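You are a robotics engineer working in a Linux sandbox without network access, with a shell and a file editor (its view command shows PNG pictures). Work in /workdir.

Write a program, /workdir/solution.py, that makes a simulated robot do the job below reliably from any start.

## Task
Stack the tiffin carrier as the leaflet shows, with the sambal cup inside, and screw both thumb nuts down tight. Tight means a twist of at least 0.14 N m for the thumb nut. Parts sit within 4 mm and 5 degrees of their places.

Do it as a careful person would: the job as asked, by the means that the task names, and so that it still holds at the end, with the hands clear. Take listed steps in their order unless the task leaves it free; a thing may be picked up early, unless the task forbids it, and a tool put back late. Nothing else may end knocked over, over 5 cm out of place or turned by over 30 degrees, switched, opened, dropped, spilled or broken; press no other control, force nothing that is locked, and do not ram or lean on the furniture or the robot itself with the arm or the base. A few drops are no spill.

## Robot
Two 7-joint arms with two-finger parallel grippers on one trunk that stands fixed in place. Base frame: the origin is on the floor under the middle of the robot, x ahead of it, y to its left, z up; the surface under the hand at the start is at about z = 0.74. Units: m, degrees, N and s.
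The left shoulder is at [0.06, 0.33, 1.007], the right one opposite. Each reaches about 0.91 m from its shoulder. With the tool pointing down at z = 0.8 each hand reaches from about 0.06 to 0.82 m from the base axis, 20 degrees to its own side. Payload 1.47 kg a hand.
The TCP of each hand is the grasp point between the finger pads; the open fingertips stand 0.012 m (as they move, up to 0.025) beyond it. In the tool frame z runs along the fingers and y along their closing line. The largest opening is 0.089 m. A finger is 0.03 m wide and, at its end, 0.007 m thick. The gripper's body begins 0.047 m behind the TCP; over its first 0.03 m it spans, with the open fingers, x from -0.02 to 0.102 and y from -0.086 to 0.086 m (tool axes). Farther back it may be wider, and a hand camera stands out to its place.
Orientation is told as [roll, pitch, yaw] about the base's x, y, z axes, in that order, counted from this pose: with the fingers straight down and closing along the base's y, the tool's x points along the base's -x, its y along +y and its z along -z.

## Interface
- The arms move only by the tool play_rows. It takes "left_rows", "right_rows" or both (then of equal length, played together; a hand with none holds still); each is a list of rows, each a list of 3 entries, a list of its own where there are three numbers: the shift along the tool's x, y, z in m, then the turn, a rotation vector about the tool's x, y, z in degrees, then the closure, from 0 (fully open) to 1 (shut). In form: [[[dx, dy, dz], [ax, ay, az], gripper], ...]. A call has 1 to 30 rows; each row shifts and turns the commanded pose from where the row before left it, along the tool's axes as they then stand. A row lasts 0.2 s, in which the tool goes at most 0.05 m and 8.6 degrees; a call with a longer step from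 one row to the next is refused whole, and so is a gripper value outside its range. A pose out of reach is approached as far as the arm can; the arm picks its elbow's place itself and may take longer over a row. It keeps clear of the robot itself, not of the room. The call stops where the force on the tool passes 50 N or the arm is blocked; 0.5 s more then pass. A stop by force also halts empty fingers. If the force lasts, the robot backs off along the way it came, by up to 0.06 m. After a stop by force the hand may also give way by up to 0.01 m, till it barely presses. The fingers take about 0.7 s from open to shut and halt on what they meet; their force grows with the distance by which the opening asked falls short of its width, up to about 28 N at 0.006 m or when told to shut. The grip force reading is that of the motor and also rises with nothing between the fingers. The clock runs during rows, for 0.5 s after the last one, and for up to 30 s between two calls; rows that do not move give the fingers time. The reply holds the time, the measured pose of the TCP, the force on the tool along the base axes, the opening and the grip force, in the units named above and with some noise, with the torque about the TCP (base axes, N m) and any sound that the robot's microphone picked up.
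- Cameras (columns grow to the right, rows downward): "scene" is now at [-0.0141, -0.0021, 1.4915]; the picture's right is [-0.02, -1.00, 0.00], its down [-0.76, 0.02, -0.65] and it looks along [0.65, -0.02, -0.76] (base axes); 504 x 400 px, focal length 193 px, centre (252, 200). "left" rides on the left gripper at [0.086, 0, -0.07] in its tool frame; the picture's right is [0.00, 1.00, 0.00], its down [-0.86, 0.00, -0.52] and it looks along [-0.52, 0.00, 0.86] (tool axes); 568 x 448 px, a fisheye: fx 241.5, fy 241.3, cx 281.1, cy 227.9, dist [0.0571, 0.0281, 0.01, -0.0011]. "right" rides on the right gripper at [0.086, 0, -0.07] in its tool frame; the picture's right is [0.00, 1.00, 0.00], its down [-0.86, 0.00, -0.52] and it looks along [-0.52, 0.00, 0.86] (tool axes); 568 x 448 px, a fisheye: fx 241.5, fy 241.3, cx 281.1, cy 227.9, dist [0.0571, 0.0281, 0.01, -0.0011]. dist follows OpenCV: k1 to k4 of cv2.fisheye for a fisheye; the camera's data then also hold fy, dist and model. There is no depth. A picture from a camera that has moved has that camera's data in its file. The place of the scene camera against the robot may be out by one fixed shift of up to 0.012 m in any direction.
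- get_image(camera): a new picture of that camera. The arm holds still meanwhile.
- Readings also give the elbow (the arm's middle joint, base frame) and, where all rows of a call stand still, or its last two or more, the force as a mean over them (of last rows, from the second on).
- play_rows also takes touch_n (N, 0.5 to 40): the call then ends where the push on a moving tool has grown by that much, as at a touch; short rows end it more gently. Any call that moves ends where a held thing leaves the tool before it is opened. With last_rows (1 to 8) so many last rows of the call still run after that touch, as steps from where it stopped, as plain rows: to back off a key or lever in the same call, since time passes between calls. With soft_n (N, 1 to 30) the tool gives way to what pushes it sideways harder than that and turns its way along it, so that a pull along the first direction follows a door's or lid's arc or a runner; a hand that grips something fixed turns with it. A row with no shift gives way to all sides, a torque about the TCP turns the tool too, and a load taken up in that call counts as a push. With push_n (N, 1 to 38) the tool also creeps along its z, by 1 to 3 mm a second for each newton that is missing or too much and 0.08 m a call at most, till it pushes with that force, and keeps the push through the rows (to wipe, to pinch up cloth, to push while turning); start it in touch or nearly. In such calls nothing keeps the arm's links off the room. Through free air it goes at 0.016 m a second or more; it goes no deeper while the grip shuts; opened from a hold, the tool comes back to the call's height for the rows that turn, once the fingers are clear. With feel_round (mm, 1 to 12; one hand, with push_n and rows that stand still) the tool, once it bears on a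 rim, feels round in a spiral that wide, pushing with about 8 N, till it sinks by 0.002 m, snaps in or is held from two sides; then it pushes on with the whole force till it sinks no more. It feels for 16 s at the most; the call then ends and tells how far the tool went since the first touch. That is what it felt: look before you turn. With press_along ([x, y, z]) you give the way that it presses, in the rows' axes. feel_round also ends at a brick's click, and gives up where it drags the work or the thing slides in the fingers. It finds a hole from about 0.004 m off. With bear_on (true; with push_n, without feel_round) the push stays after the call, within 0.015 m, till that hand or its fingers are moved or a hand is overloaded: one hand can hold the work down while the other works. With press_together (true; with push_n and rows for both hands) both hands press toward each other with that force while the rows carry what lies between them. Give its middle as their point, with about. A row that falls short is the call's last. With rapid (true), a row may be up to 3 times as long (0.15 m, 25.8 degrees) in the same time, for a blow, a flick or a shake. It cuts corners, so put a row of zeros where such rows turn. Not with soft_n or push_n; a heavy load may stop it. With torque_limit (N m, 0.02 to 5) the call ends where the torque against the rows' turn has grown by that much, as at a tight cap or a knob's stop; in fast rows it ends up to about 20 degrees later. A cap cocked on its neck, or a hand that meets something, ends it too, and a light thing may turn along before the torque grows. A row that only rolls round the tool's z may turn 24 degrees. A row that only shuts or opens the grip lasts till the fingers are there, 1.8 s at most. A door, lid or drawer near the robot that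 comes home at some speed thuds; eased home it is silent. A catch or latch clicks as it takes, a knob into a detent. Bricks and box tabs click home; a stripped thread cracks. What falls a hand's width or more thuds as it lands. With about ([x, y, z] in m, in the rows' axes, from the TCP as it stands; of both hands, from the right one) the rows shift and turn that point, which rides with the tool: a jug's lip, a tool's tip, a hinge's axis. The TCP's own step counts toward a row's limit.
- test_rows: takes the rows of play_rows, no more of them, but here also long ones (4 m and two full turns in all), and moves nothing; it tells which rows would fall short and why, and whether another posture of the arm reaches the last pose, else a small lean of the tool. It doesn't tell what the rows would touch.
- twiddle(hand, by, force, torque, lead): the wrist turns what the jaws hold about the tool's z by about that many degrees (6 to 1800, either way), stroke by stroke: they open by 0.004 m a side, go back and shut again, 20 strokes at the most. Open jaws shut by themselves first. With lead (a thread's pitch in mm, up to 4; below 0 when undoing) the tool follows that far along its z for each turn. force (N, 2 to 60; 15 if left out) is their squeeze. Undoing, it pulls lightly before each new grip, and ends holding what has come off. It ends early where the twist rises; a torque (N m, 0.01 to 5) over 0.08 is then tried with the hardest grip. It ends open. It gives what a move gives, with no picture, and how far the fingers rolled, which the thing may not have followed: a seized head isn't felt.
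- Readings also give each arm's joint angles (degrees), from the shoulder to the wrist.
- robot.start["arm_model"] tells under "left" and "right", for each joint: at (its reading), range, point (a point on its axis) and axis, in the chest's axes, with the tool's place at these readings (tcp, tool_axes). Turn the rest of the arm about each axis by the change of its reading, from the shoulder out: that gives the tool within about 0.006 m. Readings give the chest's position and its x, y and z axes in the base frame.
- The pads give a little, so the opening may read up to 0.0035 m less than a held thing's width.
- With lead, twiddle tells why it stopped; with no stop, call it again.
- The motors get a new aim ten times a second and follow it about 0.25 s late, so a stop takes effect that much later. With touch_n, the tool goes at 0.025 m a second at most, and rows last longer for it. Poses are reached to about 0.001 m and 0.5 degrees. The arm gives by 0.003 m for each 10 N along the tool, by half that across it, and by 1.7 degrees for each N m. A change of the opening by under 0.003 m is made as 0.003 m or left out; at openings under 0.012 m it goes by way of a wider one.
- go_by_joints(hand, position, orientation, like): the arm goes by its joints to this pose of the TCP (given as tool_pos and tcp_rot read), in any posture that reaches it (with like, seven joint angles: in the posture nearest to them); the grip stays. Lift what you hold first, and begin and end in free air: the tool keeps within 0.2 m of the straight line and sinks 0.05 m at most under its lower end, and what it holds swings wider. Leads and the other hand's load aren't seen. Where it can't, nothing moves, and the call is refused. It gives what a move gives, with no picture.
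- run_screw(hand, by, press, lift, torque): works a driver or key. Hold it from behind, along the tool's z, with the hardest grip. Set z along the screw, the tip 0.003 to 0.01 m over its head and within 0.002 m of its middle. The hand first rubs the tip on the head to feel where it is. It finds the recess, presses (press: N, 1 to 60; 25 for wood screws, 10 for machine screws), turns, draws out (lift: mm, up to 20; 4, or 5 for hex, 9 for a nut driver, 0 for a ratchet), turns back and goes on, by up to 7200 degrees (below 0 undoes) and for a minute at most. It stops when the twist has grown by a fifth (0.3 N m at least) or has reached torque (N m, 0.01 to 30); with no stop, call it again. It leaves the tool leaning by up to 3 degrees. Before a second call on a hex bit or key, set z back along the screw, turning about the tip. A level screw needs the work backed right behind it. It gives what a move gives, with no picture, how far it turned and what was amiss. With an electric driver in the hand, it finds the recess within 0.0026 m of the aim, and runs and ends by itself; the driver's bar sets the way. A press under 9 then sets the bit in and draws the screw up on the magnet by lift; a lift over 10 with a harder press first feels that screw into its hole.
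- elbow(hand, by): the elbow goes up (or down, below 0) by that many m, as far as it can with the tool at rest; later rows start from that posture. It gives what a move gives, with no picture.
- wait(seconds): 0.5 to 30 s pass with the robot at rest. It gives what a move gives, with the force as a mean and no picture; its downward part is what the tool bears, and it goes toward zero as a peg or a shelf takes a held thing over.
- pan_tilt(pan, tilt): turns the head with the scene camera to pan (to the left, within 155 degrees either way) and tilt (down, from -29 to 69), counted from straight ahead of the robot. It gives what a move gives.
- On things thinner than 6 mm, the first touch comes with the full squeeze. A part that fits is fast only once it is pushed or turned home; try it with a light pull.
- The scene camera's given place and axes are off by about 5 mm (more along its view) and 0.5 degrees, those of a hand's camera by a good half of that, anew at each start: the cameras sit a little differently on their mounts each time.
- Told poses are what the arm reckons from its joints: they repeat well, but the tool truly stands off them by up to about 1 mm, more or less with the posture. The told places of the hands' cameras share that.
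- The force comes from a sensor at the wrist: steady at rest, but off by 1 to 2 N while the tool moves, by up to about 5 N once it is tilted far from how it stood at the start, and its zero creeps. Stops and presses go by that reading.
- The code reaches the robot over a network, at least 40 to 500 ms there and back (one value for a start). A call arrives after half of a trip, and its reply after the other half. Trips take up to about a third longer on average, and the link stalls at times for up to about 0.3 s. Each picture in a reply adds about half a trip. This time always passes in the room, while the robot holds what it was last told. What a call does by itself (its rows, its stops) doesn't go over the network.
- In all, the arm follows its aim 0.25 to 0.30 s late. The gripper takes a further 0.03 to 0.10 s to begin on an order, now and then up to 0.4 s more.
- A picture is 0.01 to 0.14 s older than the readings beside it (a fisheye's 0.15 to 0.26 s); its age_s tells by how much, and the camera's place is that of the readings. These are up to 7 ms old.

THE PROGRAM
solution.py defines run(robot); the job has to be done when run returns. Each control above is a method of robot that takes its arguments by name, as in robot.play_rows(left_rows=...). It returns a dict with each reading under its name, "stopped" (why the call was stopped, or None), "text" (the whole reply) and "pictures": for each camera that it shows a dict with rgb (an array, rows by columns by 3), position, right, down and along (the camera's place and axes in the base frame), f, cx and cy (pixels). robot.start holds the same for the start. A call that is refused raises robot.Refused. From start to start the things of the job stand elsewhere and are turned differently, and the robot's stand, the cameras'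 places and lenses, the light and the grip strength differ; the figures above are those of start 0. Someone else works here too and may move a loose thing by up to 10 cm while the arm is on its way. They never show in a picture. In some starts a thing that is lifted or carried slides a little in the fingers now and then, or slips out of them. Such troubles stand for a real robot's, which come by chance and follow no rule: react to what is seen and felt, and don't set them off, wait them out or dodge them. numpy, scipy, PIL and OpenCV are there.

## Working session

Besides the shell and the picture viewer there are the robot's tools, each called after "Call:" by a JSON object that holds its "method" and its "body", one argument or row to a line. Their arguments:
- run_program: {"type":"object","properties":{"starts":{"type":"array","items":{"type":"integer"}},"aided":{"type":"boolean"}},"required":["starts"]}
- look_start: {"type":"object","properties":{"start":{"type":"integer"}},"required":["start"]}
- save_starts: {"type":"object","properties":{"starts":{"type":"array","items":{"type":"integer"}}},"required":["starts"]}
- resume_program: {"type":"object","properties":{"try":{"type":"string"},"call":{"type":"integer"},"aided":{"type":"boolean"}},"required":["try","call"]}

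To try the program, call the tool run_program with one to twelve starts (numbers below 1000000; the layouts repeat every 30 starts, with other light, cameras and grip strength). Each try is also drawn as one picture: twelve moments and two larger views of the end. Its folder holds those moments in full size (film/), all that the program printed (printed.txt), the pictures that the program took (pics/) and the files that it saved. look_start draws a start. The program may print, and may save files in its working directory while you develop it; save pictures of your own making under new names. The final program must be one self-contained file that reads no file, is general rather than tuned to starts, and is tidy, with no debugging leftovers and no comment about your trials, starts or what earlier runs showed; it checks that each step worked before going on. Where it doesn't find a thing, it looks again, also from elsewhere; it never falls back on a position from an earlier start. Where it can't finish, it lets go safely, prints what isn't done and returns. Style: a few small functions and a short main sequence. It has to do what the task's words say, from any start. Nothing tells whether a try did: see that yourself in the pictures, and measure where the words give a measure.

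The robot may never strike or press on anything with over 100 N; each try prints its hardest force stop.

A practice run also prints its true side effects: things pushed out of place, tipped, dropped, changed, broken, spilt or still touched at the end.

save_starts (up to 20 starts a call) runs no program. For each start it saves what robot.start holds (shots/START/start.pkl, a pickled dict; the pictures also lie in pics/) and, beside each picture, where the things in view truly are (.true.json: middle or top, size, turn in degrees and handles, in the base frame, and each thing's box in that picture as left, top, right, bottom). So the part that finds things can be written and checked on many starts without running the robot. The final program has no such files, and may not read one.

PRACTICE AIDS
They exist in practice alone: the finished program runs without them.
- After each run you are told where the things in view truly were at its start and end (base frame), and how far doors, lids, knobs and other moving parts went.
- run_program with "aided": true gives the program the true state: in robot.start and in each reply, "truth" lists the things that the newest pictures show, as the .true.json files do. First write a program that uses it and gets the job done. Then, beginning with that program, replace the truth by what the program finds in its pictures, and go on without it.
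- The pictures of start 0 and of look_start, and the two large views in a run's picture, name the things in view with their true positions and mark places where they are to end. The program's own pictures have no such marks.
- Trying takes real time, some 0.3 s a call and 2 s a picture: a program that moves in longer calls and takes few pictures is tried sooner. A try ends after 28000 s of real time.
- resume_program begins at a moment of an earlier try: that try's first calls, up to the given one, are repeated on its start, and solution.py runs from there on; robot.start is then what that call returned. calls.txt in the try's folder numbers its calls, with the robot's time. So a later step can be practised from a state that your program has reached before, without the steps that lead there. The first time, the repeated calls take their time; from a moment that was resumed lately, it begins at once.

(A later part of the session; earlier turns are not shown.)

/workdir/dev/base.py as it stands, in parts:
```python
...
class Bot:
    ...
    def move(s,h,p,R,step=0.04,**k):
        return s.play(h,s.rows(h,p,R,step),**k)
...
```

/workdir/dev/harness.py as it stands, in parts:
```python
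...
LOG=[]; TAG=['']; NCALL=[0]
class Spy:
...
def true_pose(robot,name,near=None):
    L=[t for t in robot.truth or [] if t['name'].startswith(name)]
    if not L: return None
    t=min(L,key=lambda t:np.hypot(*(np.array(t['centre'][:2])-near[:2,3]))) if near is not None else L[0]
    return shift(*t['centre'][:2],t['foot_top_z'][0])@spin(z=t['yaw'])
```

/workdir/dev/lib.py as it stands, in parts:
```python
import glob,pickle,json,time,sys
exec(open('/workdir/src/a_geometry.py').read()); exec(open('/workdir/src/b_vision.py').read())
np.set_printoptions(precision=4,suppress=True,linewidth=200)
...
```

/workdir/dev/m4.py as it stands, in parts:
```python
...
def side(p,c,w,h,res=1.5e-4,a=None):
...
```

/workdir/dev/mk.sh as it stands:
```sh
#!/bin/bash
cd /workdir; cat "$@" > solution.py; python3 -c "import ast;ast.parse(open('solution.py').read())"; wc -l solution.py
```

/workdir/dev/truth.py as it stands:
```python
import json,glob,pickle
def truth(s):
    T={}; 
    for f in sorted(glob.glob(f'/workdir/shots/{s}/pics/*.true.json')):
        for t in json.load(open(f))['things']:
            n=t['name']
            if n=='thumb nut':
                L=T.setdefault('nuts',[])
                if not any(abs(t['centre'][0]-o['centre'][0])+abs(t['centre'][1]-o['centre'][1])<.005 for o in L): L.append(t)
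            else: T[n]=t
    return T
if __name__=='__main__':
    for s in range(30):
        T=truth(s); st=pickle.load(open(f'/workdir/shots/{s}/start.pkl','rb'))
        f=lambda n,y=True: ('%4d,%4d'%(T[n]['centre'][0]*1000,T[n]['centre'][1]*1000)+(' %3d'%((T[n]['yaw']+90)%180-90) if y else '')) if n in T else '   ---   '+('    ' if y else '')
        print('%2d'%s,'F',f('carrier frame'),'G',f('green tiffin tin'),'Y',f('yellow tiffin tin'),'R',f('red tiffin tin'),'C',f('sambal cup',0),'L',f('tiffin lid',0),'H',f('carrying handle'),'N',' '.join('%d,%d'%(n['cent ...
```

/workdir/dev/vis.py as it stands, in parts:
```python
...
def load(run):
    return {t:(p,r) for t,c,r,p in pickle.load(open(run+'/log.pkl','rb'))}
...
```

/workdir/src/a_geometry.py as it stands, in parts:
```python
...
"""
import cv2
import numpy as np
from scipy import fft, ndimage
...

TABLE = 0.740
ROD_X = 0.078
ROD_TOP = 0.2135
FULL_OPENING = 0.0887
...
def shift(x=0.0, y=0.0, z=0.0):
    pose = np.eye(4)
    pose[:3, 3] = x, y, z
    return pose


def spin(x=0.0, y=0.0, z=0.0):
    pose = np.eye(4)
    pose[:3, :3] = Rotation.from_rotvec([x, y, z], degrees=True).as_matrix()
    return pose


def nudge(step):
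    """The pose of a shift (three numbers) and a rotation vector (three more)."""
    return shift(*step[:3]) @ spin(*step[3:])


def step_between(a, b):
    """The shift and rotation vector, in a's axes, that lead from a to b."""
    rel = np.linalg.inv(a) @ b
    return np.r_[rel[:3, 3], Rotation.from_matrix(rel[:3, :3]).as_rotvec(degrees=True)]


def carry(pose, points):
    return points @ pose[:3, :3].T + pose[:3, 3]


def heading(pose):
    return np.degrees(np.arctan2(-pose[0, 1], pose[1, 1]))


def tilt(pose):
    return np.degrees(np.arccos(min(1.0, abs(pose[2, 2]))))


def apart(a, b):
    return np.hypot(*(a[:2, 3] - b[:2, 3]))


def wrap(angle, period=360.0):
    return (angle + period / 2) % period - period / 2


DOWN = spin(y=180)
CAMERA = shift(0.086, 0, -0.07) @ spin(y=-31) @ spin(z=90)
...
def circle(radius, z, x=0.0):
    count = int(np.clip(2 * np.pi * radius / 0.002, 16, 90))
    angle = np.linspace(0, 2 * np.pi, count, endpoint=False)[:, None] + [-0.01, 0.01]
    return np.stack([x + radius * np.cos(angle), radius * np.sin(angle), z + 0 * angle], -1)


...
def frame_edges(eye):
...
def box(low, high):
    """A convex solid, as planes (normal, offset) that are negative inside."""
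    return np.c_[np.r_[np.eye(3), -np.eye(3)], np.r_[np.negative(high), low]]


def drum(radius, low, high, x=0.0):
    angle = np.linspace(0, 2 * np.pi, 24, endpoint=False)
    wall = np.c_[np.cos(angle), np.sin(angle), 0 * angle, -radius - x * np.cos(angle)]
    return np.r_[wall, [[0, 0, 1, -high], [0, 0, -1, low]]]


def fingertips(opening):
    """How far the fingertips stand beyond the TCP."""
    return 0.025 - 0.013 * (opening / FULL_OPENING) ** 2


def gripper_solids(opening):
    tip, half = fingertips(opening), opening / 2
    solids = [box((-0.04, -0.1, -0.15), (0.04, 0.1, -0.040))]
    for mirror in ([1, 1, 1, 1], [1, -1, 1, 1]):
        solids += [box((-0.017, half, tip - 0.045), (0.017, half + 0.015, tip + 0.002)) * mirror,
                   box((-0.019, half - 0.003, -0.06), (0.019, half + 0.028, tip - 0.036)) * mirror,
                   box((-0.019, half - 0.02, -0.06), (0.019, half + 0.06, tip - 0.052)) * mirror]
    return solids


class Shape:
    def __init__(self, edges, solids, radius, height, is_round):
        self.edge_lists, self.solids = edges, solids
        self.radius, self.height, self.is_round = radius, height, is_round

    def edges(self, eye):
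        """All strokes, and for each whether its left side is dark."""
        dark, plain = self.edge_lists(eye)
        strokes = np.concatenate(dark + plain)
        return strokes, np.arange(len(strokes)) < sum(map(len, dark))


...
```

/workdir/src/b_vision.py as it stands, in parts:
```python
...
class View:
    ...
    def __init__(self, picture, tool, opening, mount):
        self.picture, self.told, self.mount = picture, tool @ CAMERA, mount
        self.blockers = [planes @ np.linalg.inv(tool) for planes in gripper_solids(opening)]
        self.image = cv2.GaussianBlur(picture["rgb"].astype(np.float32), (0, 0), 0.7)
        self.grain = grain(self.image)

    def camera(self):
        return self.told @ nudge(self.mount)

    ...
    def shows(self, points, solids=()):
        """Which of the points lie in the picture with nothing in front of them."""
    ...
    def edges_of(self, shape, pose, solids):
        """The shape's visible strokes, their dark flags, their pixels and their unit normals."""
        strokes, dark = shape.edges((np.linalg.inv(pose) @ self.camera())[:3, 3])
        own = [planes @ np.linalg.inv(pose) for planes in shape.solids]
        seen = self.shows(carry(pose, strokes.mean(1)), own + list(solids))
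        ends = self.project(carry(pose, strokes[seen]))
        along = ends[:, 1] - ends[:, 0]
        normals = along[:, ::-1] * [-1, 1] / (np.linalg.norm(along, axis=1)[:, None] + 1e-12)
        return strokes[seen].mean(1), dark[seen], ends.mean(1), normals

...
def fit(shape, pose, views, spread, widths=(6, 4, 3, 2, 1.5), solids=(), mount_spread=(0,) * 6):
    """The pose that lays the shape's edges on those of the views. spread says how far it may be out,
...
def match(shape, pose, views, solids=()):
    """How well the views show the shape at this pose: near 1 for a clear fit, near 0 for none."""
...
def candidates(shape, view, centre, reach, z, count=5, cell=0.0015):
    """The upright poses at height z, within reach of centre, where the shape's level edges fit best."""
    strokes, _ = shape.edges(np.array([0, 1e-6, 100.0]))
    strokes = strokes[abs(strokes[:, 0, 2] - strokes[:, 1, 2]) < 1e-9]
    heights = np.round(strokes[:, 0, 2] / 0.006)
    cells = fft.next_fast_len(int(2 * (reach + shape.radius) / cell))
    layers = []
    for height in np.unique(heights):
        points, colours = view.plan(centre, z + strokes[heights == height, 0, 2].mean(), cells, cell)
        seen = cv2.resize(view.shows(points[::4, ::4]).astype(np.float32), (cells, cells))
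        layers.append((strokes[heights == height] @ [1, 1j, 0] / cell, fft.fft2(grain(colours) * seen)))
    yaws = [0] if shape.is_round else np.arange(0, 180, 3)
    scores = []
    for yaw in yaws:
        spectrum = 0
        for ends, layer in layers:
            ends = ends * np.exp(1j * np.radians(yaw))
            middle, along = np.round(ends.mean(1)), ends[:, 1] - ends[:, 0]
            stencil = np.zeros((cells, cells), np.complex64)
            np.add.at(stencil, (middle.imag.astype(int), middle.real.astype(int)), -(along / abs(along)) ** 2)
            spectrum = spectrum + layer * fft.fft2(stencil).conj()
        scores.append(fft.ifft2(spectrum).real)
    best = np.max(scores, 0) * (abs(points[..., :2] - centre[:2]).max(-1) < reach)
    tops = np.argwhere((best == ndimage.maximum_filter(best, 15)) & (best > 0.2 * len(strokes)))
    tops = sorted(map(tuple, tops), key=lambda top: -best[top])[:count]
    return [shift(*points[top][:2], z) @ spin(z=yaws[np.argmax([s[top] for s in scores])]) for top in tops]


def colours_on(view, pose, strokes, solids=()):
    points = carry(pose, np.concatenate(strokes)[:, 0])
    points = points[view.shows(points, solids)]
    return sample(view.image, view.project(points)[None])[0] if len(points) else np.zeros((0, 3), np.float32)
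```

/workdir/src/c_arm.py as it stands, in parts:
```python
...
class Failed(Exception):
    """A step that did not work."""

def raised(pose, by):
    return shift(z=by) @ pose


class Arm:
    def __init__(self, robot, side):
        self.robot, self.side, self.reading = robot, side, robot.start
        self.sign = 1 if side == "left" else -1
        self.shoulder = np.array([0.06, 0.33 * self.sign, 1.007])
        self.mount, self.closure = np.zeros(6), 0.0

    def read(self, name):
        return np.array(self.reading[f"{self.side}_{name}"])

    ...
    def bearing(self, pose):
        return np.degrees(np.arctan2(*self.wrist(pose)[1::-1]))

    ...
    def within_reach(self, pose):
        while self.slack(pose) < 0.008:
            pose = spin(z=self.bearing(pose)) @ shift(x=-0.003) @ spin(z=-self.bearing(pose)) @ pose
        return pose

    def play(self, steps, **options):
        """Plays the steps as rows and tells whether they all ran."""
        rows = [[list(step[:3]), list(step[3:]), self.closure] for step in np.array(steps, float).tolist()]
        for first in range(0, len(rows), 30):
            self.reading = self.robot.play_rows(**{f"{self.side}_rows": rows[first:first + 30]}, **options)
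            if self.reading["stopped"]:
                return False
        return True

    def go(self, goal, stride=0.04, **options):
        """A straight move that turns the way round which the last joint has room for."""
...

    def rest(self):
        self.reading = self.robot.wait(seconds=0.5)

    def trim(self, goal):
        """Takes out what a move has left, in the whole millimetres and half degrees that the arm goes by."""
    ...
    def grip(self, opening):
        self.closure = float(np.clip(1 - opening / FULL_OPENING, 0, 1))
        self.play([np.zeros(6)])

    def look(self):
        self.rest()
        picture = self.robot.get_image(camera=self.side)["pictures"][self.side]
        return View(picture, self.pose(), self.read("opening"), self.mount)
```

```bash
cd /workdir; python3 - <<'E'
s=open('src/a_geometry.py').read()
s=s[:s.index('class Shape:')]+'''CAMERA_SOLID = box((0.04, -0.025, -0.13), (0.105, 0.025, -0.045))


def moved(solids, pose):
    return [planes @ np.linalg.inv(pose) for planes in solids]


def distance(solids, points):
    """Roughly the least distance between the solids and the points; negative where they overlap."""
    return min((points @ planes[:, :3].T + planes[:, 3]).max(1).min() for planes in solids)


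class Shape:
    """Edges and solids about the middle of a thing's foot; x runs from rod to rod. The fingers hold
    it across width, along its y, with their tips at one of the holds."""

    def __init__(self, edges, solids, radius, is_round, width, holds):
        self.edge_lists, self.solids, self.radius, self.is_round = edges, solids, radius, is_round
        self.width, self.holds = width, holds
        self.turns = [spin(z=yaw) for yaw in range(0, 360, 30 if is_round else 180)]

    def edges(self, eye=(0, 1e-6, 100.0)):
        """All strokes, and for each whether its left side is dark."""
        dark, plain = self.edge_lists(np.array(eye))
        strokes = np.concatenate(dark + plain)
        return strokes, np.arange(len(strokes)) < sum(map(len, dark))


def pair(radius, low, high):
    return [drum(radius, low, high, x) for x in (ROD_X, -ROD_X)]


FRAME = Shape(frame_edges, [drum(0.065, 0, 0.010), *pair(0.002, 0, 0.212)], 0.09, False,
              0.008, [shift(x, 0, 0.155) @ spin(z=90) for x in (ROD_X, -ROD_X)])
TIN = Shape(tin_edges, [drum(0.0615, 0, 0.055), *pair(0.0105, 0.041, 0.0533)], 0.088, False,
            0.0064, [shift(0, y, 0.028) for y in (0.0605, -0.0605)])
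CUP = Shape(cup_edges, [drum(0.024, 0, 0.033)], 0.026, True, 0.0516, [shift(z=0.021)])
LID = Shape(lid_edges, [drum(0.061, 0, 0.0065), drum(0.05, 0, 0.014), drum(0.024, 0, 0.031)], 0.0625, True,
            0.05, [shift(z=0.0225)])
HANDLE = Shape(handle_edges, [box((-0.092, -0.014, 0), (0.092, 0.014, 0.004)),
                              box((-0.04, -0.0058, 0.0368), (0.04, 0.0058, 0.0484))], 0.091, False,
               0.0167, [shift(z=0.026)])
NUT = Shape(nut_edges, [drum(0.0132, 0.006, 0.0155)], 0.014, True, 0.028, [shift(z=0.006)])


class Thing:
    """In the frame's axes, seat is where it belongs and entry the height from which it is lowered there."""

    def __init__(self, name, shape, seat=(0, 0, 0), entry=0.0, hue=None):
        self.name, self.shape, self.seat, self.entry, self.hue = name, shape, np.array(seat), entry, hue
        self.pose = None

    def solids(self):
        return moved(self.shape.solids, self.pose)

    def points(self):
        return carry(self.pose, self.shape.edges()[0][:, 0])


def assembly(parts):
    """The shape of the frame with these parts in their seats."""
    def edges(eye):
        dark, plain = frame_edges(eye)
        for part in parts:
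            more_dark, more_plain = part.shape.edge_lists(eye - part.seat)
            dark, plain = dark + [e + part.seat for e in more_dark], plain + [e + part.seat for e in more_plain]
        return dark, plain

    solids = FRAME.solids + [planes for part in parts for planes in moved(part.shape.solids, shift(*part.seat))]
    return Shape(edges, solids, FRAME.radius, False, FRAME.width, FRAME.holds)
'''
s=s.replace('''    return solids


CAMERA_SOLID''','''    return solids


CAMERA_SOLID''')
s=s.replace('''def carry(pose, points):''','''def raised(pose, by):
    return shift(z=by) @ pose


def carry(pose, points):''')
open('src/a_geometry.py','w').write(s)
s=open('src/b_vision.py').read()
s=s.replace("[planes @ np.linalg.inv(tool) for planes in gripper_solids(opening)]","moved(gripper_solids(opening), tool)")
s=s.replace('''        own = [planes @ np.linalg.inv(pose) for planes in shape.solids]
        seen = self.shows(carry(pose, strokes.mean(1)), own + list(solids))''','''        seen = self.shows(carry(pose, strokes.mean(1)), moved(shape.solids, pose) + list(solids))''')
s=s.replace("strokes, _ = shape.edges(np.array([0, 1e-6, 100.0]))","strokes, _ = shape.edges()")
open('src/b_vision.py','w').write(s)
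s=open('src/c_arm.py').read()
s=s.replace('''def raised(pose, by):
    return shift(z=by) @ pose


''','')
s=s.replace('''    def rest(self):''','''    def move(self, goal):
        if not self.go(goal):
            raise Failed(self.reading["stopped"])

    def travel(self, goal):
        """Up, across at a height that clears the carrier, and down."""
        for pose in [raised(end, max(0, CRUISE - end[2, 3])) for end in (self.pose(), goal)] + [goal]:
            pose = self.within_reach(pose)
            if abs(step_between(self.pose(), pose) / ([0.003] * 3 + [1] * 3)).max() > 1:
                self.move(pose)

    def feel_down(self, goal):
        """Moves slowly towards goal and tells whether something was touched on the way."""
        return not self.go(goal, stride=0.005, touch_n=4)

    def rest(self):''')
s=s.replace('''    def play(self''','''    def over(self, point, twist=0):
        """The pose with the fingers straight down at this point."""
        return shift(*point) @ spin(z=self.bearing(shift(*point) @ DOWN) + 180 + twist) @ DOWN

    def play(self''')
s=s.replace("while self.slack(pose) < 0.008:","while self.slack(pose) < 0.004:")
open('src/c_arm.py','w').write(s)
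s=open('src/a_geometry.py').read()
s=s.replace("TABLE = 0.740\n","TABLE = 0.740\nCRUISE = TABLE + 0.285\n")
open('src/a_geometry.py','w').write(s)
E
cat > src/d_find.py <<'E'

# ---------------------------------------------------------------- finding

CLEAR = 0.42
LOOKOUTS = [(0.50, 0.20, 0), (0.52, 0.40, 0), (0.68, 0.30, -70), (0.66, 0.10, 70), (0.40, 0.30, 0)]


class Bench:
    """The arms, the things, and the parts that are on the frame so far."""

    def __init__(self, robot):
        self.arms = [Arm(robot, "left"), Arm(robot, "right")]
        self.frame = Thing("frame", FRAME)
        self.parts = [Thing("green tin", TIN, (0, 0, 0.005), 0.178, hue=140),
                      Thing("yellow tin", TIN, (0, 0, 0.057), 0.178, hue=45),
                      Thing("red tin", TIN, (0, 0, 0.109), 0.178, hue=8),
                      Thing("sambal cup", CUP, (0, 0, 0.118), 0.175),
                      Thing("lid", LID, (0, 0, 0.161), 0.185),
                      Thing("handle", HANDLE, (0, 0, 0.1927), 0.220)]
        self.nuts = [Thing("first thumb nut", NUT, (ROD_X, 0, 0.204), 0.219),
                     Thing("second thumb nut", NUT, (-ROD_X, 0, 0.204), 0.219)]
        self.stacked = []

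    def loose(self):
        return [thing for thing in self.parts + self.nuts if thing not in self.stacked]

    def others(self, thing):
        return [other for other in [self.frame] + self.loose() if other is not thing and other.pose is not None]

    def seat(self, part):
        return self.frame.pose @ shift(*part.seat)

    def arm_for(self, thing):
        return self.arms[int(thing.pose[1, 3] < self.frame.pose[1, 3])]

    def make_way(self, arm):
        """Parks the other arm."""
        for other in self.arms:
            if other is not arm:
                other.travel(other.over((0.36, 0.36 * other.sign, CRUISE + 0.025), -60 * other.sign))


def colour_fits(thing, view, pose, solids):
    if thing.shape is NUT:
        top, around = (colours_on(view, pose, [circle(*place)], solids) for place in ((0.009, 0.016), (0.028, 0)))
        return len(top) > 0 and len(around) > 0 and np.median(top) < 0.7 * np.median(around)
    if thing.hue is None:
        return True
    wall = [circle(0.0618, z) for z in (0.02, 0.028, 0.036, 0.044)]
    colours = colours_on(view, pose, wall, solids + moved(TIN.solids, pose))
    hues = np.angle(colours @ np.exp(2j * np.pi * np.arange(3) / 3), deg=True)
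    off = abs(wrap(hues[np.ptp(colours, axis=1) > 0.5 * colours.max(1, initial=0)] - thing.hue))
    return len(off) >= 15 and np.median(off) < (50 if thing.hue > 90 else 18)


def recognise(bench, thing, view, centre, reach):
    """Takes the thing's pose from the view, if it shows clearly within reach of centre."""
    shape, others = thing.shape, bench.others(thing)
    solids, found = [planes for other in others for planes in other.solids()], []
    spread = [0.004, 0.004, 0.002, 0, 0, 0 if shape.is_round else 3]
    for pose in candidates(shape, view, np.array(centre), reach, TABLE + 0.003 * (thing is not bench.frame)):
        pose = fit(shape, pose, [view], spread, solids=solids)
        if all(apart(pose, other.pose) > 0.02 for other in others) and colour_fits(thing, view, pose, solids):
            found.append((match(shape, pose, [view], solids), pose))
    score, pose = max(found, key=lambda entry: entry[0], default=(0, None))
    if score > CLEAR:
        if thing.pose is not None and abs(wrap(heading(pose) - heading(thing.pose))) > 90:
            pose = pose @ spin(z=180)
        thing.pose = pose
    return score > CLEAR


def search(bench, things):
    """Looks down from one place after another until all the things are found."""
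    known = [thing.pose[1, 3] for thing in things if thing.pose is not None]
    arms = bench.arms[::-1] if known and np.mean(known) < 0 else bench.arms
    for x, y, twist in LOOKOUTS:
        for arm in arms:
            bench.make_way(arm)
            eye = arm.over((x, y * arm.sign, TABLE + 0.39), twist * arm.sign)
            arm.travel(eye @ spin(y=31) @ shift(*-CAMERA[:3, 3]))
            arm.grip(FULL_OPENING)
            view = arm.look()
            things = [thing for thing in things if not recognise(bench, thing, view, (x + 0.1, y * arm.sign), 0.33)]
            if not things:
                return
    raise Failed("cannot find the " + ", ".join(thing.name for thing in things))


def look_round(bench, arm, twists):
    bench.make_way(arm)
    if abs(wrap(twists[-1] - arm.twist(arm.pose()))) < abs(wrap(twists[0] - arm.twist(arm.pose()))):
        twists = twists[::-1]
    views = []
    for twist in twists:
        pose = arm.within_reach(arm.over((*bench.frame.pose[:2, 3], TABLE + 0.27), twist))
        (arm.move if views else arm.travel)(pose)
        views.append(arm.look())
    return views


def calibrate(bench, arm):
    """Works out how the camera really sits on the hand, from three views of the frame."""
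    frame, views, places = bench.frame, look_round(bench, arm, (-90, 0, 90)), []
    for view in views:
        if not recognise(bench, frame, view, frame.pose[:2, 3], 0.04):
            raise Failed("the frame is not where it was seen")
        places.append(fit(frame.shape, frame.pose, [view], [0.005, 0.005, 0.006, 0, 0, 3])[:3, 3] - [0, 0, TABLE])
    causes = np.concatenate([np.c_[np.eye(3)[:, :2], -view.camera()[:3, :3]] for view in views])
    x, y, *offset = np.linalg.lstsq(causes, np.concatenate(places), rcond=None)[0]
    arm.mount[:3] += offset
    frame.pose = fit(frame.shape, shift(x, y, TABLE) @ spin(z=heading(frame.pose)), views,
                     [0.004, 0.004, 0.0005, 0, 0, 2], (10, 8, 6, 5, 4, 3, 2, 1.5), mount_spread=[0.003] * 3 + [0.5] * 3)
    if match(frame.shape, frame.pose, views) < CLEAR:
        arm.mount[:] = 0
        raise Failed("the views of the frame do not agree")


def inspect(bench, arm):
    """Measures the carrier, first as a whole and then by its rods, and returns the views."""
    frame, views = bench.frame, look_round(bench, arm, (-45, 45))
    pose = fit(frame.shape, frame.pose, views, [0.005, 0.005, 0, 0, 0, 3], (12, 9, 6, 4, 3, 2))
    if match(frame.shape, pose, views) < 0.8 * CLEAR:
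        raise Failed("the carrier is not where it was seen")
    frame.pose = fit(FRAME, pose, views, [0.001, 0.001, 0, 0, 0, 0.7], (3, 2, 1.5, 1.5), moved(frame.shape.solids, pose))
    return views
E
cat > src/e_task.py <<'E'

# ---------------------------------------------------------------- handling

HOVER = 0.06
TIGHT = 0.25
PITCH = 0.001


def gap_for(shape):
    """The opening with which the fingers go round a thing."""
    return shape.width + (0.016 if shape.width > 0.04 else 0.024)


def strain(arm, tool, rise, opening, obstacles):
    """How awkward this pose of the hand is; above 100 the arm cannot take it."""
    slack, twist = min(arm.slack(tool), arm.slack(raised(tool, rise))), abs(arm.twist(tool))
    if slack < 0.005 or twist > 155:
        return 1000
    room = distance(gripper_solids(opening) + [CAMERA_SOLID], carry(np.linalg.inv(tool), obstacles))
    return 1000 * max(0, 0.015 - room) + 200 * max(0, 0.02 - slack) + twist / 100


def plan_grasp(bench, arms, thing, goals, rise, leans):
    """The easiest way to take the thing to one of the goals: an arm, its pose in the thing's axes, the goal."""
    shape, plans = thing.shape, []
    obstacles = np.concatenate([other.points() for other in bench.others(thing)] + [np.zeros((1, 3))])
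    for arm, hold, turn, lean in itertools.product(arms, shape.holds, shape.turns, leans):
        grasp = hold @ turn @ DOWN @ spin(y=lean) @ shift(z=-fingertips(shape.width))
        cost = abs(lean) / 2 + strain(arm, thing.pose @ grasp, HOVER, gap_for(shape), obstacles)
        if cost < 100:
            plans += [(cost + strain(arm, goal @ grasp, rise, gap_for(shape), obstacles), arm, grasp, goal)
                      for goal in goals]
    cost, *plan = min(plans, key=lambda entry: entry[0], default=(1000,))
    if cost > 100:
        raise Failed(f"the {thing.name} is out of reach")
    return plan


def take(bench, arm, thing, grasp):
    """Looks at the thing once more from close by, and grips it."""
    bench.make_way(arm)
    arm.travel(raised(thing.pose @ grasp, HOVER))
    expected, shape = thing.pose, thing.shape
    if not recognise(bench, thing, arm.look(), expected[:2, 3], 0.02):
        raise Lost(thing)
    if shape.is_round:
        thing.pose = shift(*thing.pose[:3, 3]) @ spin(z=heading(expected))
    arm.grip(gap_for(shape))
    arm.move(raised(thing.pose @ grasp, 0.04))
    arm.trim(raised(thing.pose @ grasp, 0.04))
    if arm.feel_down(thing.pose @ grasp):
        raise Lost(thing)
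    arm.grip(0)
    if abs(arm.read("opening") - shape.width) > 0.003:
        raise Lost(thing)
    arm.load = thing, arm.pose()
    return np.linalg.inv(arm.pose()) @ thing.pose


def measure_in_hand(arm, part, held):
    """The part's pose in the tool's axes, corrected by a new picture."""
    view, shape = arm.look(), part.shape
    spread = [0.004, 0.0015, 0.004, 2, 4, 2 if shape is TIN else 0.2]
    pose = fit(shape, arm.pose() @ held, [view], spread, (12, 9, 6, 4, 3, 2, 1.5))
    if abs(arm.read("opening") - shape.width) > 0.003 or match(shape, pose, [view]) < 0.7 * CLEAR:
        raise Failed(f"the {part.name} does not sit right in the fingers")
    return np.linalg.inv(arm.pose()) @ pose


def release(arm, opening, rise):
    arm.load = None
    arm.grip(opening)
    arm.go(arm.within_reach(raised(arm.pose(), rise)), stride=0.02)
    arm.grip(FULL_OPENING)


def let_go(arm):
    """Sets down whatever the hand holds where it was taken, and lifts the hand clear."""
    if arm.load and arm.read("opening") > 0.003:
        thing, taken = arm.load
        if apart(arm.pose(), taken) > 0.01:
            arm.travel(raised(taken, HOVER))
        arm.feel_down(raised(taken, -0.01))
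    if arm.closure > 0:
        release(arm, min(FULL_OPENING, max(0.03, arm.read("opening") + 0.014)), HOVER)


def lower(arm, part, held, seat):
    """Lowers the held part into its seat by touch, feeling round for it if it lands too high."""
    goal = seat @ np.linalg.inv(held)
    hover = raised(goal, part.entry - part.seat[2])
    arm.move(hover)
    arm.trim(hover)
    for feeling in (False, True):
        if feeling:
            down = arm.pose()[2, :3] * -1
            arm.play([np.zeros(6)] * 5, push_n=6, feel_round=4, press_along=down.tolist())
            goal = raised(arm.pose(), goal[2, 3] - arm.pose()[2, 3])
        if arm.pose()[2, 3] - goal[2, 3] > 0.001:
            arm.feel_down(raised(goal, -0.006))
        if arm.pose()[2, 3] - goal[2, 3] < 0.0035:
            return True
    arm.move(raised(arm.pose(), hover[2, 3] - arm.pose()[2, 3]))
    return False


def check_seated(bench, arm, part):
    views = inspect(bench, arm)
    seat = bench.seat(part)
    part.pose = fit(part.shape, seat, views, [0.003, 0.003, 0.004, 2, 2, 0 if part.shape.is_round else 2])
    off = step_between(seat, part.pose)
    if match(part.shape, part.pose, views) < 0.7 * CLEAR or np.linalg.norm(off[:3]) > 0.004 or tilt(part.pose) > 4:
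        raise Failed(f"the {part.name} does not sit in its place")


def stack(bench, part):
    arm = bench.arm_for(part)
    if arm is not bench.last_arm:
        inspect(bench, arm)
    rise = part.entry - part.seat[2]
    _, grasp, seat = plan_grasp(bench, [arm], part, [bench.seat(part) @ turn for turn in part.shape.turns],
                                rise, (0, 8, 16))
    held = take(bench, arm, part, grasp)
    arm.move(raised(arm.pose(), 0.03))
    held = measure_in_hand(arm, part, held)
    arm.travel(raised(seat, rise + 0.01) @ np.linalg.inv(held))
    if not any(lower(arm, part, measure_in_hand(arm, part, held), seat) for _ in range(2)):
        raise Failed(f"the {part.name} does not go into its place")
    release(arm, gap_for(part.shape) - 0.004, max(rise, 0.04))
    bench.stacked.append(part)
    bench.frame.shape, bench.last_arm = assembly(bench.stacked), arm
    check_seated(bench, arm, part)


def screw_down(bench, nut):
    """Turns the nut down its thread until the wrist feels the twist of a tight nut."""
    arm = bench.last_arm
    start = bench.seat(nut) @ NUT.holds[0] @ DOWN @ shift(z=-fingertips(NUT.width))
    start[:2, 3] = nut.pose[:2, 3]
    start = spin_about(start, min((60, 240), key=lambda yaw: abs(arm.twist(spin_about(start, yaw - 60)))))
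    arm.travel(raised(start, 0.04))
    arm.grip(NUT.width + 0.013)
    arm.trim(raised(start, 0.04))
    if arm.feel_down(start):
        raise Failed(f"the fingers do not go round the {nut.name}")
    turns = 0
    while turns < 10:
        arm.trim(shift(*arm.pose()[:2, 3] - start[:2, 3], -PITCH * min(turns, 6)) @ start)
        arm.reading = arm.robot.twiddle(hand=arm.side, by=720, lead=1000 * PITCH, torque=TIGHT, force=15)
        turns += arm.reading["fingers rolled"] / 360
        if arm.reading["stopped"]:
            break
    tight = "torque asked for" in (arm.reading["stopped"] or "")
    release(arm, NUT.width + 0.013, 0.04)
    nut.seat[2] = 0.198
    bench.frame.shape = assembly(bench.stacked)
    check_seated(bench, arm, nut)
    if not tight:
        raise Failed(f"the {nut.name} does not get tight")


def spin_about(pose, yaw):
    return shift(*pose[:3, 3]) @ spin(z=yaw) @ shift(*-pose[:3, 3]) @ pose


def ease(bench, pose):
    """The least slack that the arms have for their work on a frame at this pose."""
    needs = [(bench.arm_for(part), part.seat[0]) for part in bench.loose()]
    return min(arm.slack(pose @ shift(x, 0, 0.26) @ DOWN) for arm, x in needs)


def work_spot(bench):
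    """The handiest pose for the frame in the lane between the trays, no nearer than the small parts stand."""
    here = bench.frame.pose
    large = np.array([part.pose[1, 3] for part in bench.parts if part.shape in (TIN, LID)])
    lane = (large[large > here[1, 3]].min() + large[large < here[1, 3]].max()) / 2
    front = np.median([part.pose[0, 3] for part in bench.loose() if part.shape not in (TIN, LID)]) + 0.01
    obstacles = np.concatenate([part.points() for part in bench.loose()])[:, :2]
    spots = [shift(x, y, TABLE) @ spin(z=heading(here) + yaw)
             for x in np.arange(front, max(front, here[0, 3]) + 0.005, 0.01)
             for y in lane + np.linspace(-0.025, 0.025, 5) for yaw in range(-90, 91, 15)
             if np.hypot(*(obstacles - [x, y]).T).min() > FRAME.radius + 0.015]
    return max([here] + spots, key=lambda spot: min(ease(bench, spot), 0.035) - 0.02 * apart(spot, here)
               - 2e-5 * abs(step_between(here, spot)[5]))


def draw_near(bench):
    """Lifts the frame by a rod and sets it where both hands can work above it."""
    frame = bench.frame
    if ease(bench, frame.pose) > 0.015:
        return
    goal = work_spot(bench)
    arm, grasp, _ = plan_grasp(bench, bench.arms, frame, [goal], HOVER, range(0, 41, 8))
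    take(bench, arm, frame, grasp)
    start, way = frame.pose, step_between(frame.pose, goal)
    for share in np.linspace(0, 1, 5):
        frame.pose = start @ nudge(way * share)
        arm.load = frame, frame.pose @ grasp
        arm.move(raised(frame.pose @ grasp, 0.012))
    let_go(arm)


def attempt(bench, step, *arguments):
    for tries_left in range(3, -1, -1):
        try:
            return step(bench, *arguments)
        except Failed as trouble:
            print(f"{step.__name__}: {trouble}")
            for arm in bench.arms:
                let_go(arm)
            if not tries_left:
                raise
            if isinstance(trouble, Lost):
                search(bench, [trouble.thing])


def run(robot):
    bench = Bench(robot)
    try:
        search(bench, [bench.frame] + sorted(bench.loose(), key=lambda part: -part.shape.radius))
        attempt(bench, draw_near)
        for arm in bench.arms:
            attempt(bench, calibrate, arm)
        for part in bench.parts:
            attempt(bench, stack, part)
        for nut in bench.nuts:
            attempt(bench, stack, nut)
            screw_down(bench, nut)
        print("The carrier is stacked and both thumb nuts are tight.")
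    except Failed as trouble:
        print(f"Not done: {trouble}")
    bench.make_way(None)
E
python3 - <<'E'
import re
s=open('/workdir/src/a_geometry.py').read().replace('import cv2\n','import itertools\n\nimport cv2\n'); open('/workdir/src/a_geometry.py','w').write(s)
s=open('/workdir/src/c_arm.py').read()
s=s.replace('''class Arm:''','''class Lost(Failed):
    def __init__(self, thing):
        super().__init__(f"the {thing.name} is not where it was seen")
        self.thing = thing


class Arm:''').replace("self.mount, self.closure = np.zeros(6), 0.0","self.mount, self.closure, self.load = np.zeros(6), 0.0, None")
open('/workdir/src/c_arm.py','w').write(s)
s=open('/workdir/src/d_find.py').read().replace("self.stacked = []","self.stacked, self.last_arm = [], None").replace('raise Failed("the frame is not where it was seen")','raise Lost(frame)').replace('raise Failed("the carrier is not where it was seen")','raise Lost(frame)')
open('/workdir/src/d_find.py','w').write(s)
E
cat > dev/t7.py <<'E'
import glob,pickle,sys,time
for f in sorted(glob.glob('/workdir/src/*.py')): exec(open(f).read())
from truth import truth
class Rb: pass
def P(T): return '(%.0f %.0f y%.0f t%.0f)'%(*(T[:2,3]*1000),heading(T),tilt(T))
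N={'frame':'carrier frame','green tin':'green tiffin tin','yellow tin':'yellow tiffin tin','red tin':'red tiffin tin','sambal cup':'sambal cup','lid':'tiffin lid','handle':'carrying handle'}
def mkbench(s):
    r=Rb(); r.start=pickle.load(open(f'/workdir/shots/{s}/start.pkl','rb')); b=Bench(r); T=truth(s)
    tp=lambda t: shift(*t['centre'][:2],t['foot_top_z'][0])@spin(z=t['yaw'])
    for th in [b.frame]+b.parts: th.pose=tp(T[N[th.name]])
    for th,t in zip(b.nuts,T['nuts']): th.pose=tp(t)
    return b,T
if __name__=='__main__':
  for s in range(30):
    b,T=mkbench(s); e=ease(b,b.frame.pose); o='%2d ease %3.0f'%(s,e*1000); t0=time.time()
    if e<=.015:
        g=work_spot(b); o+=' -> %s %3.0f d=%.0f'%(P(g),ease(b,g)*1000,apart(g,b.frame.pose)*1000)
        if 'beige tray' in T:
            pts=carry(g,FRAME.edges()[0][:,0]*[1,1,0])+[0,0,.006]
            ds=[distance(moved([box((-.15,-.135,-1),(.15,.135,1))],shift(*T[k]['centre'])@spin(z=T[k]['yaw'])),pts)*1000 for k in ('beige tray','cream tray') if k in T]
            o+=' tray'+str(np.round(ds))+' edge%.0f'%((g[0,3]-T['beige tray']['centre'][0]+.16)*1000)
        try:
            a,gr,_=plan_grasp(b,b.arms,b.frame,[g],HOVER,range(0,41,8)); o+=' %s lean%.0f'%(a.side[0],tilt(gr))
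        except Failed as x: o+=' FRAME FAIL'
        b.frame.pose=g
    for p in b.parts+b.nuts:
        a=b.arm_for(p); rise=p.entry-p.seat[2]
        try:
            _,gr,seat=plan_grasp(b,[a],p,[b.seat(p)@t for t in p.shape.turns],rise,(0,8,16))
            ob=np.concatenate([x.points() for x in b.others(p)]); c=[strain(a,x@gr,r,gap_for(p.shape),ob) for x,r in((p.pose,HOVER),(seat,rise))]
            o+=' |%s %.0f %.0f,%.0f'%(p.name[0],tilt(gr),*c)
        except Failed: o+=' |'+p.name+' FAIL'
        b.stacked.append(p); b.frame.shape=assembly(b.stacked)
    print(o,'%.0fs'%(time.time()-t0))
E
cd dev; python3 t7.py
```

```text
 0 ease   5 -> (534 -72 y-139 t0)  38 d=18 tray[64. 77.] edge132 l lean0 |g 0 0,0 |y 0 0,1 |r 0 0,1 |s 0 0,9 |l 0 0,0 |h 0 1,0 |f 0 0,1 |s 0 0,1 4s
 1 ease -23 -> (560 -58 y50 t0)  36 d=27 tray[45. 78.] edge150 l lean0 |g 0 0,0 |y 0 0,1 |r 0 0,1 |s 0 0,9 |l 0 0,0 |h 0 1,0 |f 0 0,1 |s 0 0,1 5s
 2 ease -71 -> (598 20 y-130 t0)  35 d=68 tray[63. 51.] edge81 l lean0 |g 0 0,0 |y 0 0,1 |r 0 0,1 |s 0 0,9 |l 0 1,0 |h 0 1,0 |f 0 0,1 |s 0 1,1 3s
 3 ease -96 -> (598 -40 y58 t0)  17 d=54 tray[27. 65.] edge80 l lean0 |g 0 0,0 |y 0 0,1 |r 0 0,1 |s 0 0,9 |l 0 0,0 |h 0 1,0 |f 0 0,1 |s 0 1,1 4s
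 4 ease -147 -> (562 -45 y-133 t0)  36 d=141 tray[39. 71.] edge101 r lean0 |g 0 0,0 |y 0 0,1 |r 0 0,1 |s 0 0,9 |l 0 0,0 |h 0 1,0 |f 0 0,1 |s 0 0,1 4s
 5 ease -64 -> (588 14 y-107 t0)  38 d=78 tray[21.] edge125 l lean0 |g 0 0,0 |y 0 0,1 |r 0 0,1 |s 0 0,9 |l 0 0,0 |h 0 1,0 |f 0 0,1 |s 0 2,1 4s
 6 ease -70 -> (595 -90 y-124 t0) -10 d=55 r lean0 |g 0 0,0 |y 0 0,1 |r 0 0,1 |s 0 0,10 |l 0 0,0 |h 0 1,0 |f 8 0,5 |s 8 0,3 3s
 7 ease   7 -> (604 8 y59 t0)  35 d=34 tray[30. 73.] edge135 l lean0 |g 0 0,0 |y 0 0,1 |r 0 0,1 |s 0 0,9 |l 0 0,0 |h 0 1,0 |f 0 0,1 |s 0 0,1 4s
 8 ease -94 -> (608 60 y-164 t0)   6 d=115 l lean0 |g 0 0,0 |y 0 0,0 |r 0 0,0 |s 0 0,9 |l 8 0,1 |h 8 1,0 |f 8 0,2 |s 0 0,3 3s
 9 ease -74 -> (594 11 y69 t0)  36 d=105 tray[29.] edge80 r lean0 |g 0 0,0 |y 0 0,1 |r 0 0,1 |s 0 0,9 |l 0 0,0 |h 0 1,0 |f 0 0,1 |s 0 0,1 4s
10 ease -71 -> (558 54 y180 t0)  38 d=118 tray[36. 77.] edge102 r lean0 |g 0 0,0 |y 0 0,0 |r 0 0,0 |s 0 0,9 |l 0 0,0 |h 0 1,0 |f 0 0,1 |s 0 1,1 3s
11 ease -85 -> (593 18 y-111 t0)  39 d=140 tray[56.] edge82 l lean16 |g 0 0,0 |y 0 0,1 |r 0 0,1 |s 0 0,9 |l 0 0,0 |h 0 1,0 |f 0 0,1 |s 0 0,1 3s
12 ease  -6 -> (572 -41 y57 t0)  35 d=45 tray[30.] edge103 r lean0 |g 0 0,0 |y 0 0,1 |r 0 0,1 |s 0 0,9 |l 0 0,0 |h 0 1,0 |f 0 0,1 |s 0 1,1 4s
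13 ease -58 -> (598 9 y-116 t0)  38 d=72 tray[17. 61.] edge81 l lean0 |g 0 0,0 |y 0 0,1 |r 0 0,1 |s 0 0,9 |l 0 0,0 |h 0 1,0 |f 0 0,1 |s 0 1,1 4s
14 ease -149 -> (600 -43 y-132 t0)   8 d=117 tray[39.] edge80 r lean0 |g 0 0,0 |y 0 0,1 |r 0 0,1 |s 0 0,9 |l 0 0,0 |h 0 1,0 |f 0 0,1 |s 0 0,3 3s
15 ease -106 -> (568 -43 y-129 t0)  37 d=106 tray[27. 75.] edge100 r lean0 |g 0 0,0 |y 0 0,1 |r 0 0,1 |s 0 0,9 |l 0 0,0 |h 0 1,0 |f 0 0,1 |s 0 1,1 3s
16 ease -10 -> (555 74 y103 t0)  37 d=51 tray[62. 34.] edge88 r lean0 |g 0 0,1 |y 0 0,1 |r 0 0,0 |s 0 0,9 |l 0 0,0 |h 0 1,1 |f 0 0,1 |s 0 1,1 4s
17 ease -83 -> (592 10 y50 t0)  38 d=69 tray[36.] edge83 l lean0 |g 0 0,0 |y 0 0,1 |r 0 0,1 |s 0 0,9 |l 0 1,0 |h 0 1,0 |f 0 0,1 |s 0 1,1 3s
18 ease   1 -> (559 70 y154 t0)  36 d=43 tray[64.] edge92 r lean0 |g 0 0,1 |y 0 0,0 |r 0 0,0 |s 0 0,9 |l 0 0,0 |h 0 1,1 |f 0 0,1 |s 0 0,1 4s
19 ease  23 |g 0 0,0 |y 0 0,1 |r 0 0,1 |s 0 0,9 |l 0 0,0 |h 0 1,0 |f 0 0,1 |s 0 0,1 3s
20 ease  -7 -> (554 72 y148 t0)  38 d=55 r lean0 |g 0 0,1 |y 0 0,0 |r 0 0,0 |s 0 0,9 |l 0 0,0 |h 0 1,1 |f 0 0,1 |s 0 0,1 4s
21 ease -161 -> (643 10 y56 t0)   3 d=117 l lean16 |g 0 1,0 |y 0 2,1 |r 0 0,1 |s 0 0,9 |l 0 1,1 |h 8 1,0 |f 0 0,4 |s 0 1,1 4s
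22 ease -60 -> (554 58 y-7 t0)  39 d=102 tray[33.] edge81 r lean0 |g 0 0,0 |y 0 0,0 |r 0 0,0 |s 0 0,9 |l 0 0,0 |h 0 1,0 |f 0 0,1 |s 0 1,1 3s
23 ease -78 -> (556 54 y176 t0)  37 d=124 tray[30.] edge82 r lean0 |g 0 0,0 |y 0 0,0 |r 0 0,0 |s 0 0,9 |l 0 0,0 |h 0 1,0 |f 0 0,1 |s 0 1,1 3s
24 ease -18 -> (569 58 y98 t0)  36 d=66 tray[72. 22.] edge99 l lean0 |g 0 0,1 |y 0 0,1 |r 0 0,1 |s 0 0,9 |l 0 0,0 |h 0 1,1 |f 0 0,1 |s 0 0,1 4s
25 ease -36 -> (598 -1 y-124 t0)  37 d=10 tray[43. 69.] edge121 l lean0 |g 0 0,0 |y 0 0,1 |r 0 0,1 |s 0 0,9 |l 0 0,0 |h 0 1,0 |f 0 0,1 |s 0 0,1 3s
26 ease -59 -> (562 -39 y-135 t0)  37 d=56 tray[ 42. 112.] edge87 l lean0 |g 0 0,0 |y 0 0,1 |r 0 0,1 |s 0 0,9 |l 0 0,0 |h 0 1,0 |f 0 0,1 |s 0 1,1 4s
27 ease -12 -> (600 8 y-120 t0)  38 d=21 tray[23. 76.] edge173 l lean0 |g 0 0,0 |y 0 0,1 |r 0 0,1 |s 0 0,9 |l 0 0,0 |h 0 1,0 |f 0 0,1 |s 0 0,1 4s
28 ease -51 -> (518 -92 y-125 t0)  38 d=49 tray[33. 89.] edge98 l lean0 |g 0 0,0 |y 0 0,1 |r 0 0,1 |s 0 0,9 |l 0 0,0 |h 0 1,0 |f 0 0,1 |s 0 2,1 4s
29 ease -69 -> (596 12 y-125 t0)  41 d=59 tray[33.] edge141 l lean0 |g 0 0,0 |y 0 0,1 |r 0 0,1 |s 0 0,9 |l 0 0,0 |h 0 1,0 |f 0 0,1 |s 0 0,1 4s
```

```bash
cd /workdir; python3 - <<'E'
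s=open('src/e_task.py').read()
s=s.replace("not in (TIN, LID)]) + 0.01","not in (TIN, LID)])")
s=s.replace('''    spots = [shift(x, y, TABLE) @ spin(z=heading(here) + yaw)
             for x in np.arange(front, max(front, here[0, 3]) + 0.005, 0.01)
             for y in lane + np.linspace(-0.025, 0.025, 5) for yaw in range(-90, 91, 15)
             if np.hypot(*(obstacles - [x, y]).T).min() > FRAME.radius + 0.015]
    return max([here] + spots, key=lambda spot: min(ease(bench, spot), 0.035) - 0.02 * apart(spot, here)
''','''    spots = [shift(x, y, TABLE) @ spin(z=yaw)
             for x in np.arange(front, max(front, here[0, 3]) + 0.005, 0.01)
             for y in lane + np.linspace(-0.04, 0.04, 9) for yaw in heading(here) + np.arange(-90, 91, 10)
             if abs(y - lane) + FRAME.radius * abs(np.sin(np.radians(yaw))) < 0.114
             and np.hypot(*(obstacles - [x, y]).T).min() > FRAME.radius + 0.015]
    return max([here] + spots, key=lambda spot: min(ease(bench, spot), 0.03) - 0.02 * apart(spot, here)
''')
s=s.replace('''    arm = bench.last_arm
    start = bench.seat(nut)''','''    arm = max(bench.arms, key=lambda arm: arm.slack(nut.pose @ DOWN) + 0.05 * (arm is bench.last_arm))
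    if arm is not bench.last_arm:
        check_seated(bench, arm, nut)
        bench.last_arm = arm
    start = bench.seat(nut)''')
open('src/e_task.py','w').write(s)
E
cat > dev/tail.py <<'E'
NAMES={'frame':'carrier frame','green tin':'green','yellow tin':'yellow','red tin':'red','sambal cup':'sambal','lid':'tiffin lid','handle':'carrying','first thumb nut':'thumb','second thumb nut':'thumb'}
DEV=open('dev.txt','w'); SPY=[None]
def say(*a): print('#%d'%NCALL[0],*a,file=DEV,flush=True)
def err(th,pose=None):
    pose=th.pose if pose is None else pose
    T=true_pose(SPY[0],NAMES[th.name],pose) if pose is not None else None
    if T is None: return ''
    return 'err(%.1f %.1f %.1f y%.1f)'%(*((pose-T)[:3,3]*1000),0 if th.shape.is_round else wrap(heading(pose)-heading(T),180))
def wrapfn(name,after,before=None):
    f=globals()[name]
    def g(*a,**k):
        if before: before(*a)
        r=f(*a,**k); after(r,*a); return r
    g.__name__=name; globals()[name]=g
_match=match; LASTM=[]
def match(*a,**k):
    m=_match(*a,**k); LASTM.append(round(float(m),2)); return m
def ms(): m=list(LASTM); LASTM.clear(); return m[-6:]
def settag(t): TAG[0]=t
wrapfn('recognise',lambda r,b,th,v,*a: say(' see',th.name,v.tag,r,P(th.pose) if r else '',err(th) if r else '',ms()))
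wrapfn('calibrate',lambda r,b,a: say('cal',a.side,(a.mount*[1e3,1e3,1e3,1,1,1]).round(2),P(b.frame.pose),err(b.frame),ms()),lambda *a:settag('cal'))
wrapfn('inspect',lambda r,b,a: say(' inspect',a.side,P(b.frame.pose),err(b.frame),ms()),lambda *a:settag('insp'))
wrapfn('search',lambda r,*a: None,lambda *a:settag('search'))
wrapfn('take',lambda r,b,a,th,g: say(' took',th.name,a.side,'lean%.0f'%tilt(g),a.read('opening')),lambda *a:settag('take'))
wrapfn('measure_in_hand',lambda r,a,p,h: say(' inhand',LOG[-1],(step_between(h,r)*[1e3,1e3,1e3,1,1,1]).round(1),err(p,a.pose()@r),ms()),lambda *a:settag('hand'))
wrapfn('lower',lambda r,a,p,h,s: say(' lower',r,(step_between(s,a.pose()@h)*[1e3,1e3,1e3,1,1,1]).round(1),a.read('wrist_force')))
wrapfn('check_seated',lambda r,b,a,p: say('seated',p.name,(step_between(b.seat(p),p.pose)*[1e3,1e3,1e3,1,1,1]).round(1),ms(),'t',a.reading['time']))
_print=print
def print(*a,**k):
    if 'file' not in k: say('!!',*a,ms())
    _print(*a,**k)
_run=run
def run(robot):
    SPY[0]=Spy(robot)
    try: _run(SPY[0])
    except Exception:
        import traceback; say(traceback.format_exc()); raise
E
dev/mk.sh src/*.py dev/harness.py dev/tail.py; cd dev; python3 t7.py | cut -c1-100 | sed -n '1,3p;7p;9p;15p;22p'
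```

```text
953 solution.py
 0 ease   5 -> (534 -72 y-144 t0)  32 d=18 tray[64. 77.] edge132 l lean0 |g 0 0,0 |y 0 0,1 |r 0 0,1 
 1 ease -23 -> (570 -50 y50 t0)  31 d=22 tray[37. 85.] edge160 l lean0 |g 0 0,0 |y 0 0,1 |r 0 0,1 |s
 2 ease -71 -> (588 42 y-150 t0)  31 d=81 tray[46. 80.] edge71 l lean0 |g 0 0,0 |y 0 0,1 |r 0 0,1 |s
 6 ease -70 -> (585 -75 y-129 t0)   9 d=71 r lean0 |g 0 0,0 |y 0 0,1 |r 0 0,1 |s 0 0,9 |l 0 0,0 |h 0
 8 ease -94 -> (598 45 y-144 t0)  22 d=128 l lean0 |g 0 0,0 |y 0 0,1 |r 0 0,1 |s 0 0,9 |l 8 0,1 |h 0
14 ease -149 -> (590 -28 y-127 t0)  29 d=134 tray[20.] edge70 r lean0 |g 0 0,0 |y 0 0,1 |r 0 0,1 |s 
21 ease -161 -> (633 5 y61 t0)  14 d=126 l lean16 |g 0 1,0 |y 0 2,1 |r 0 0,1 |s 0 0,9 |l 0 1,0 |h 0 
```

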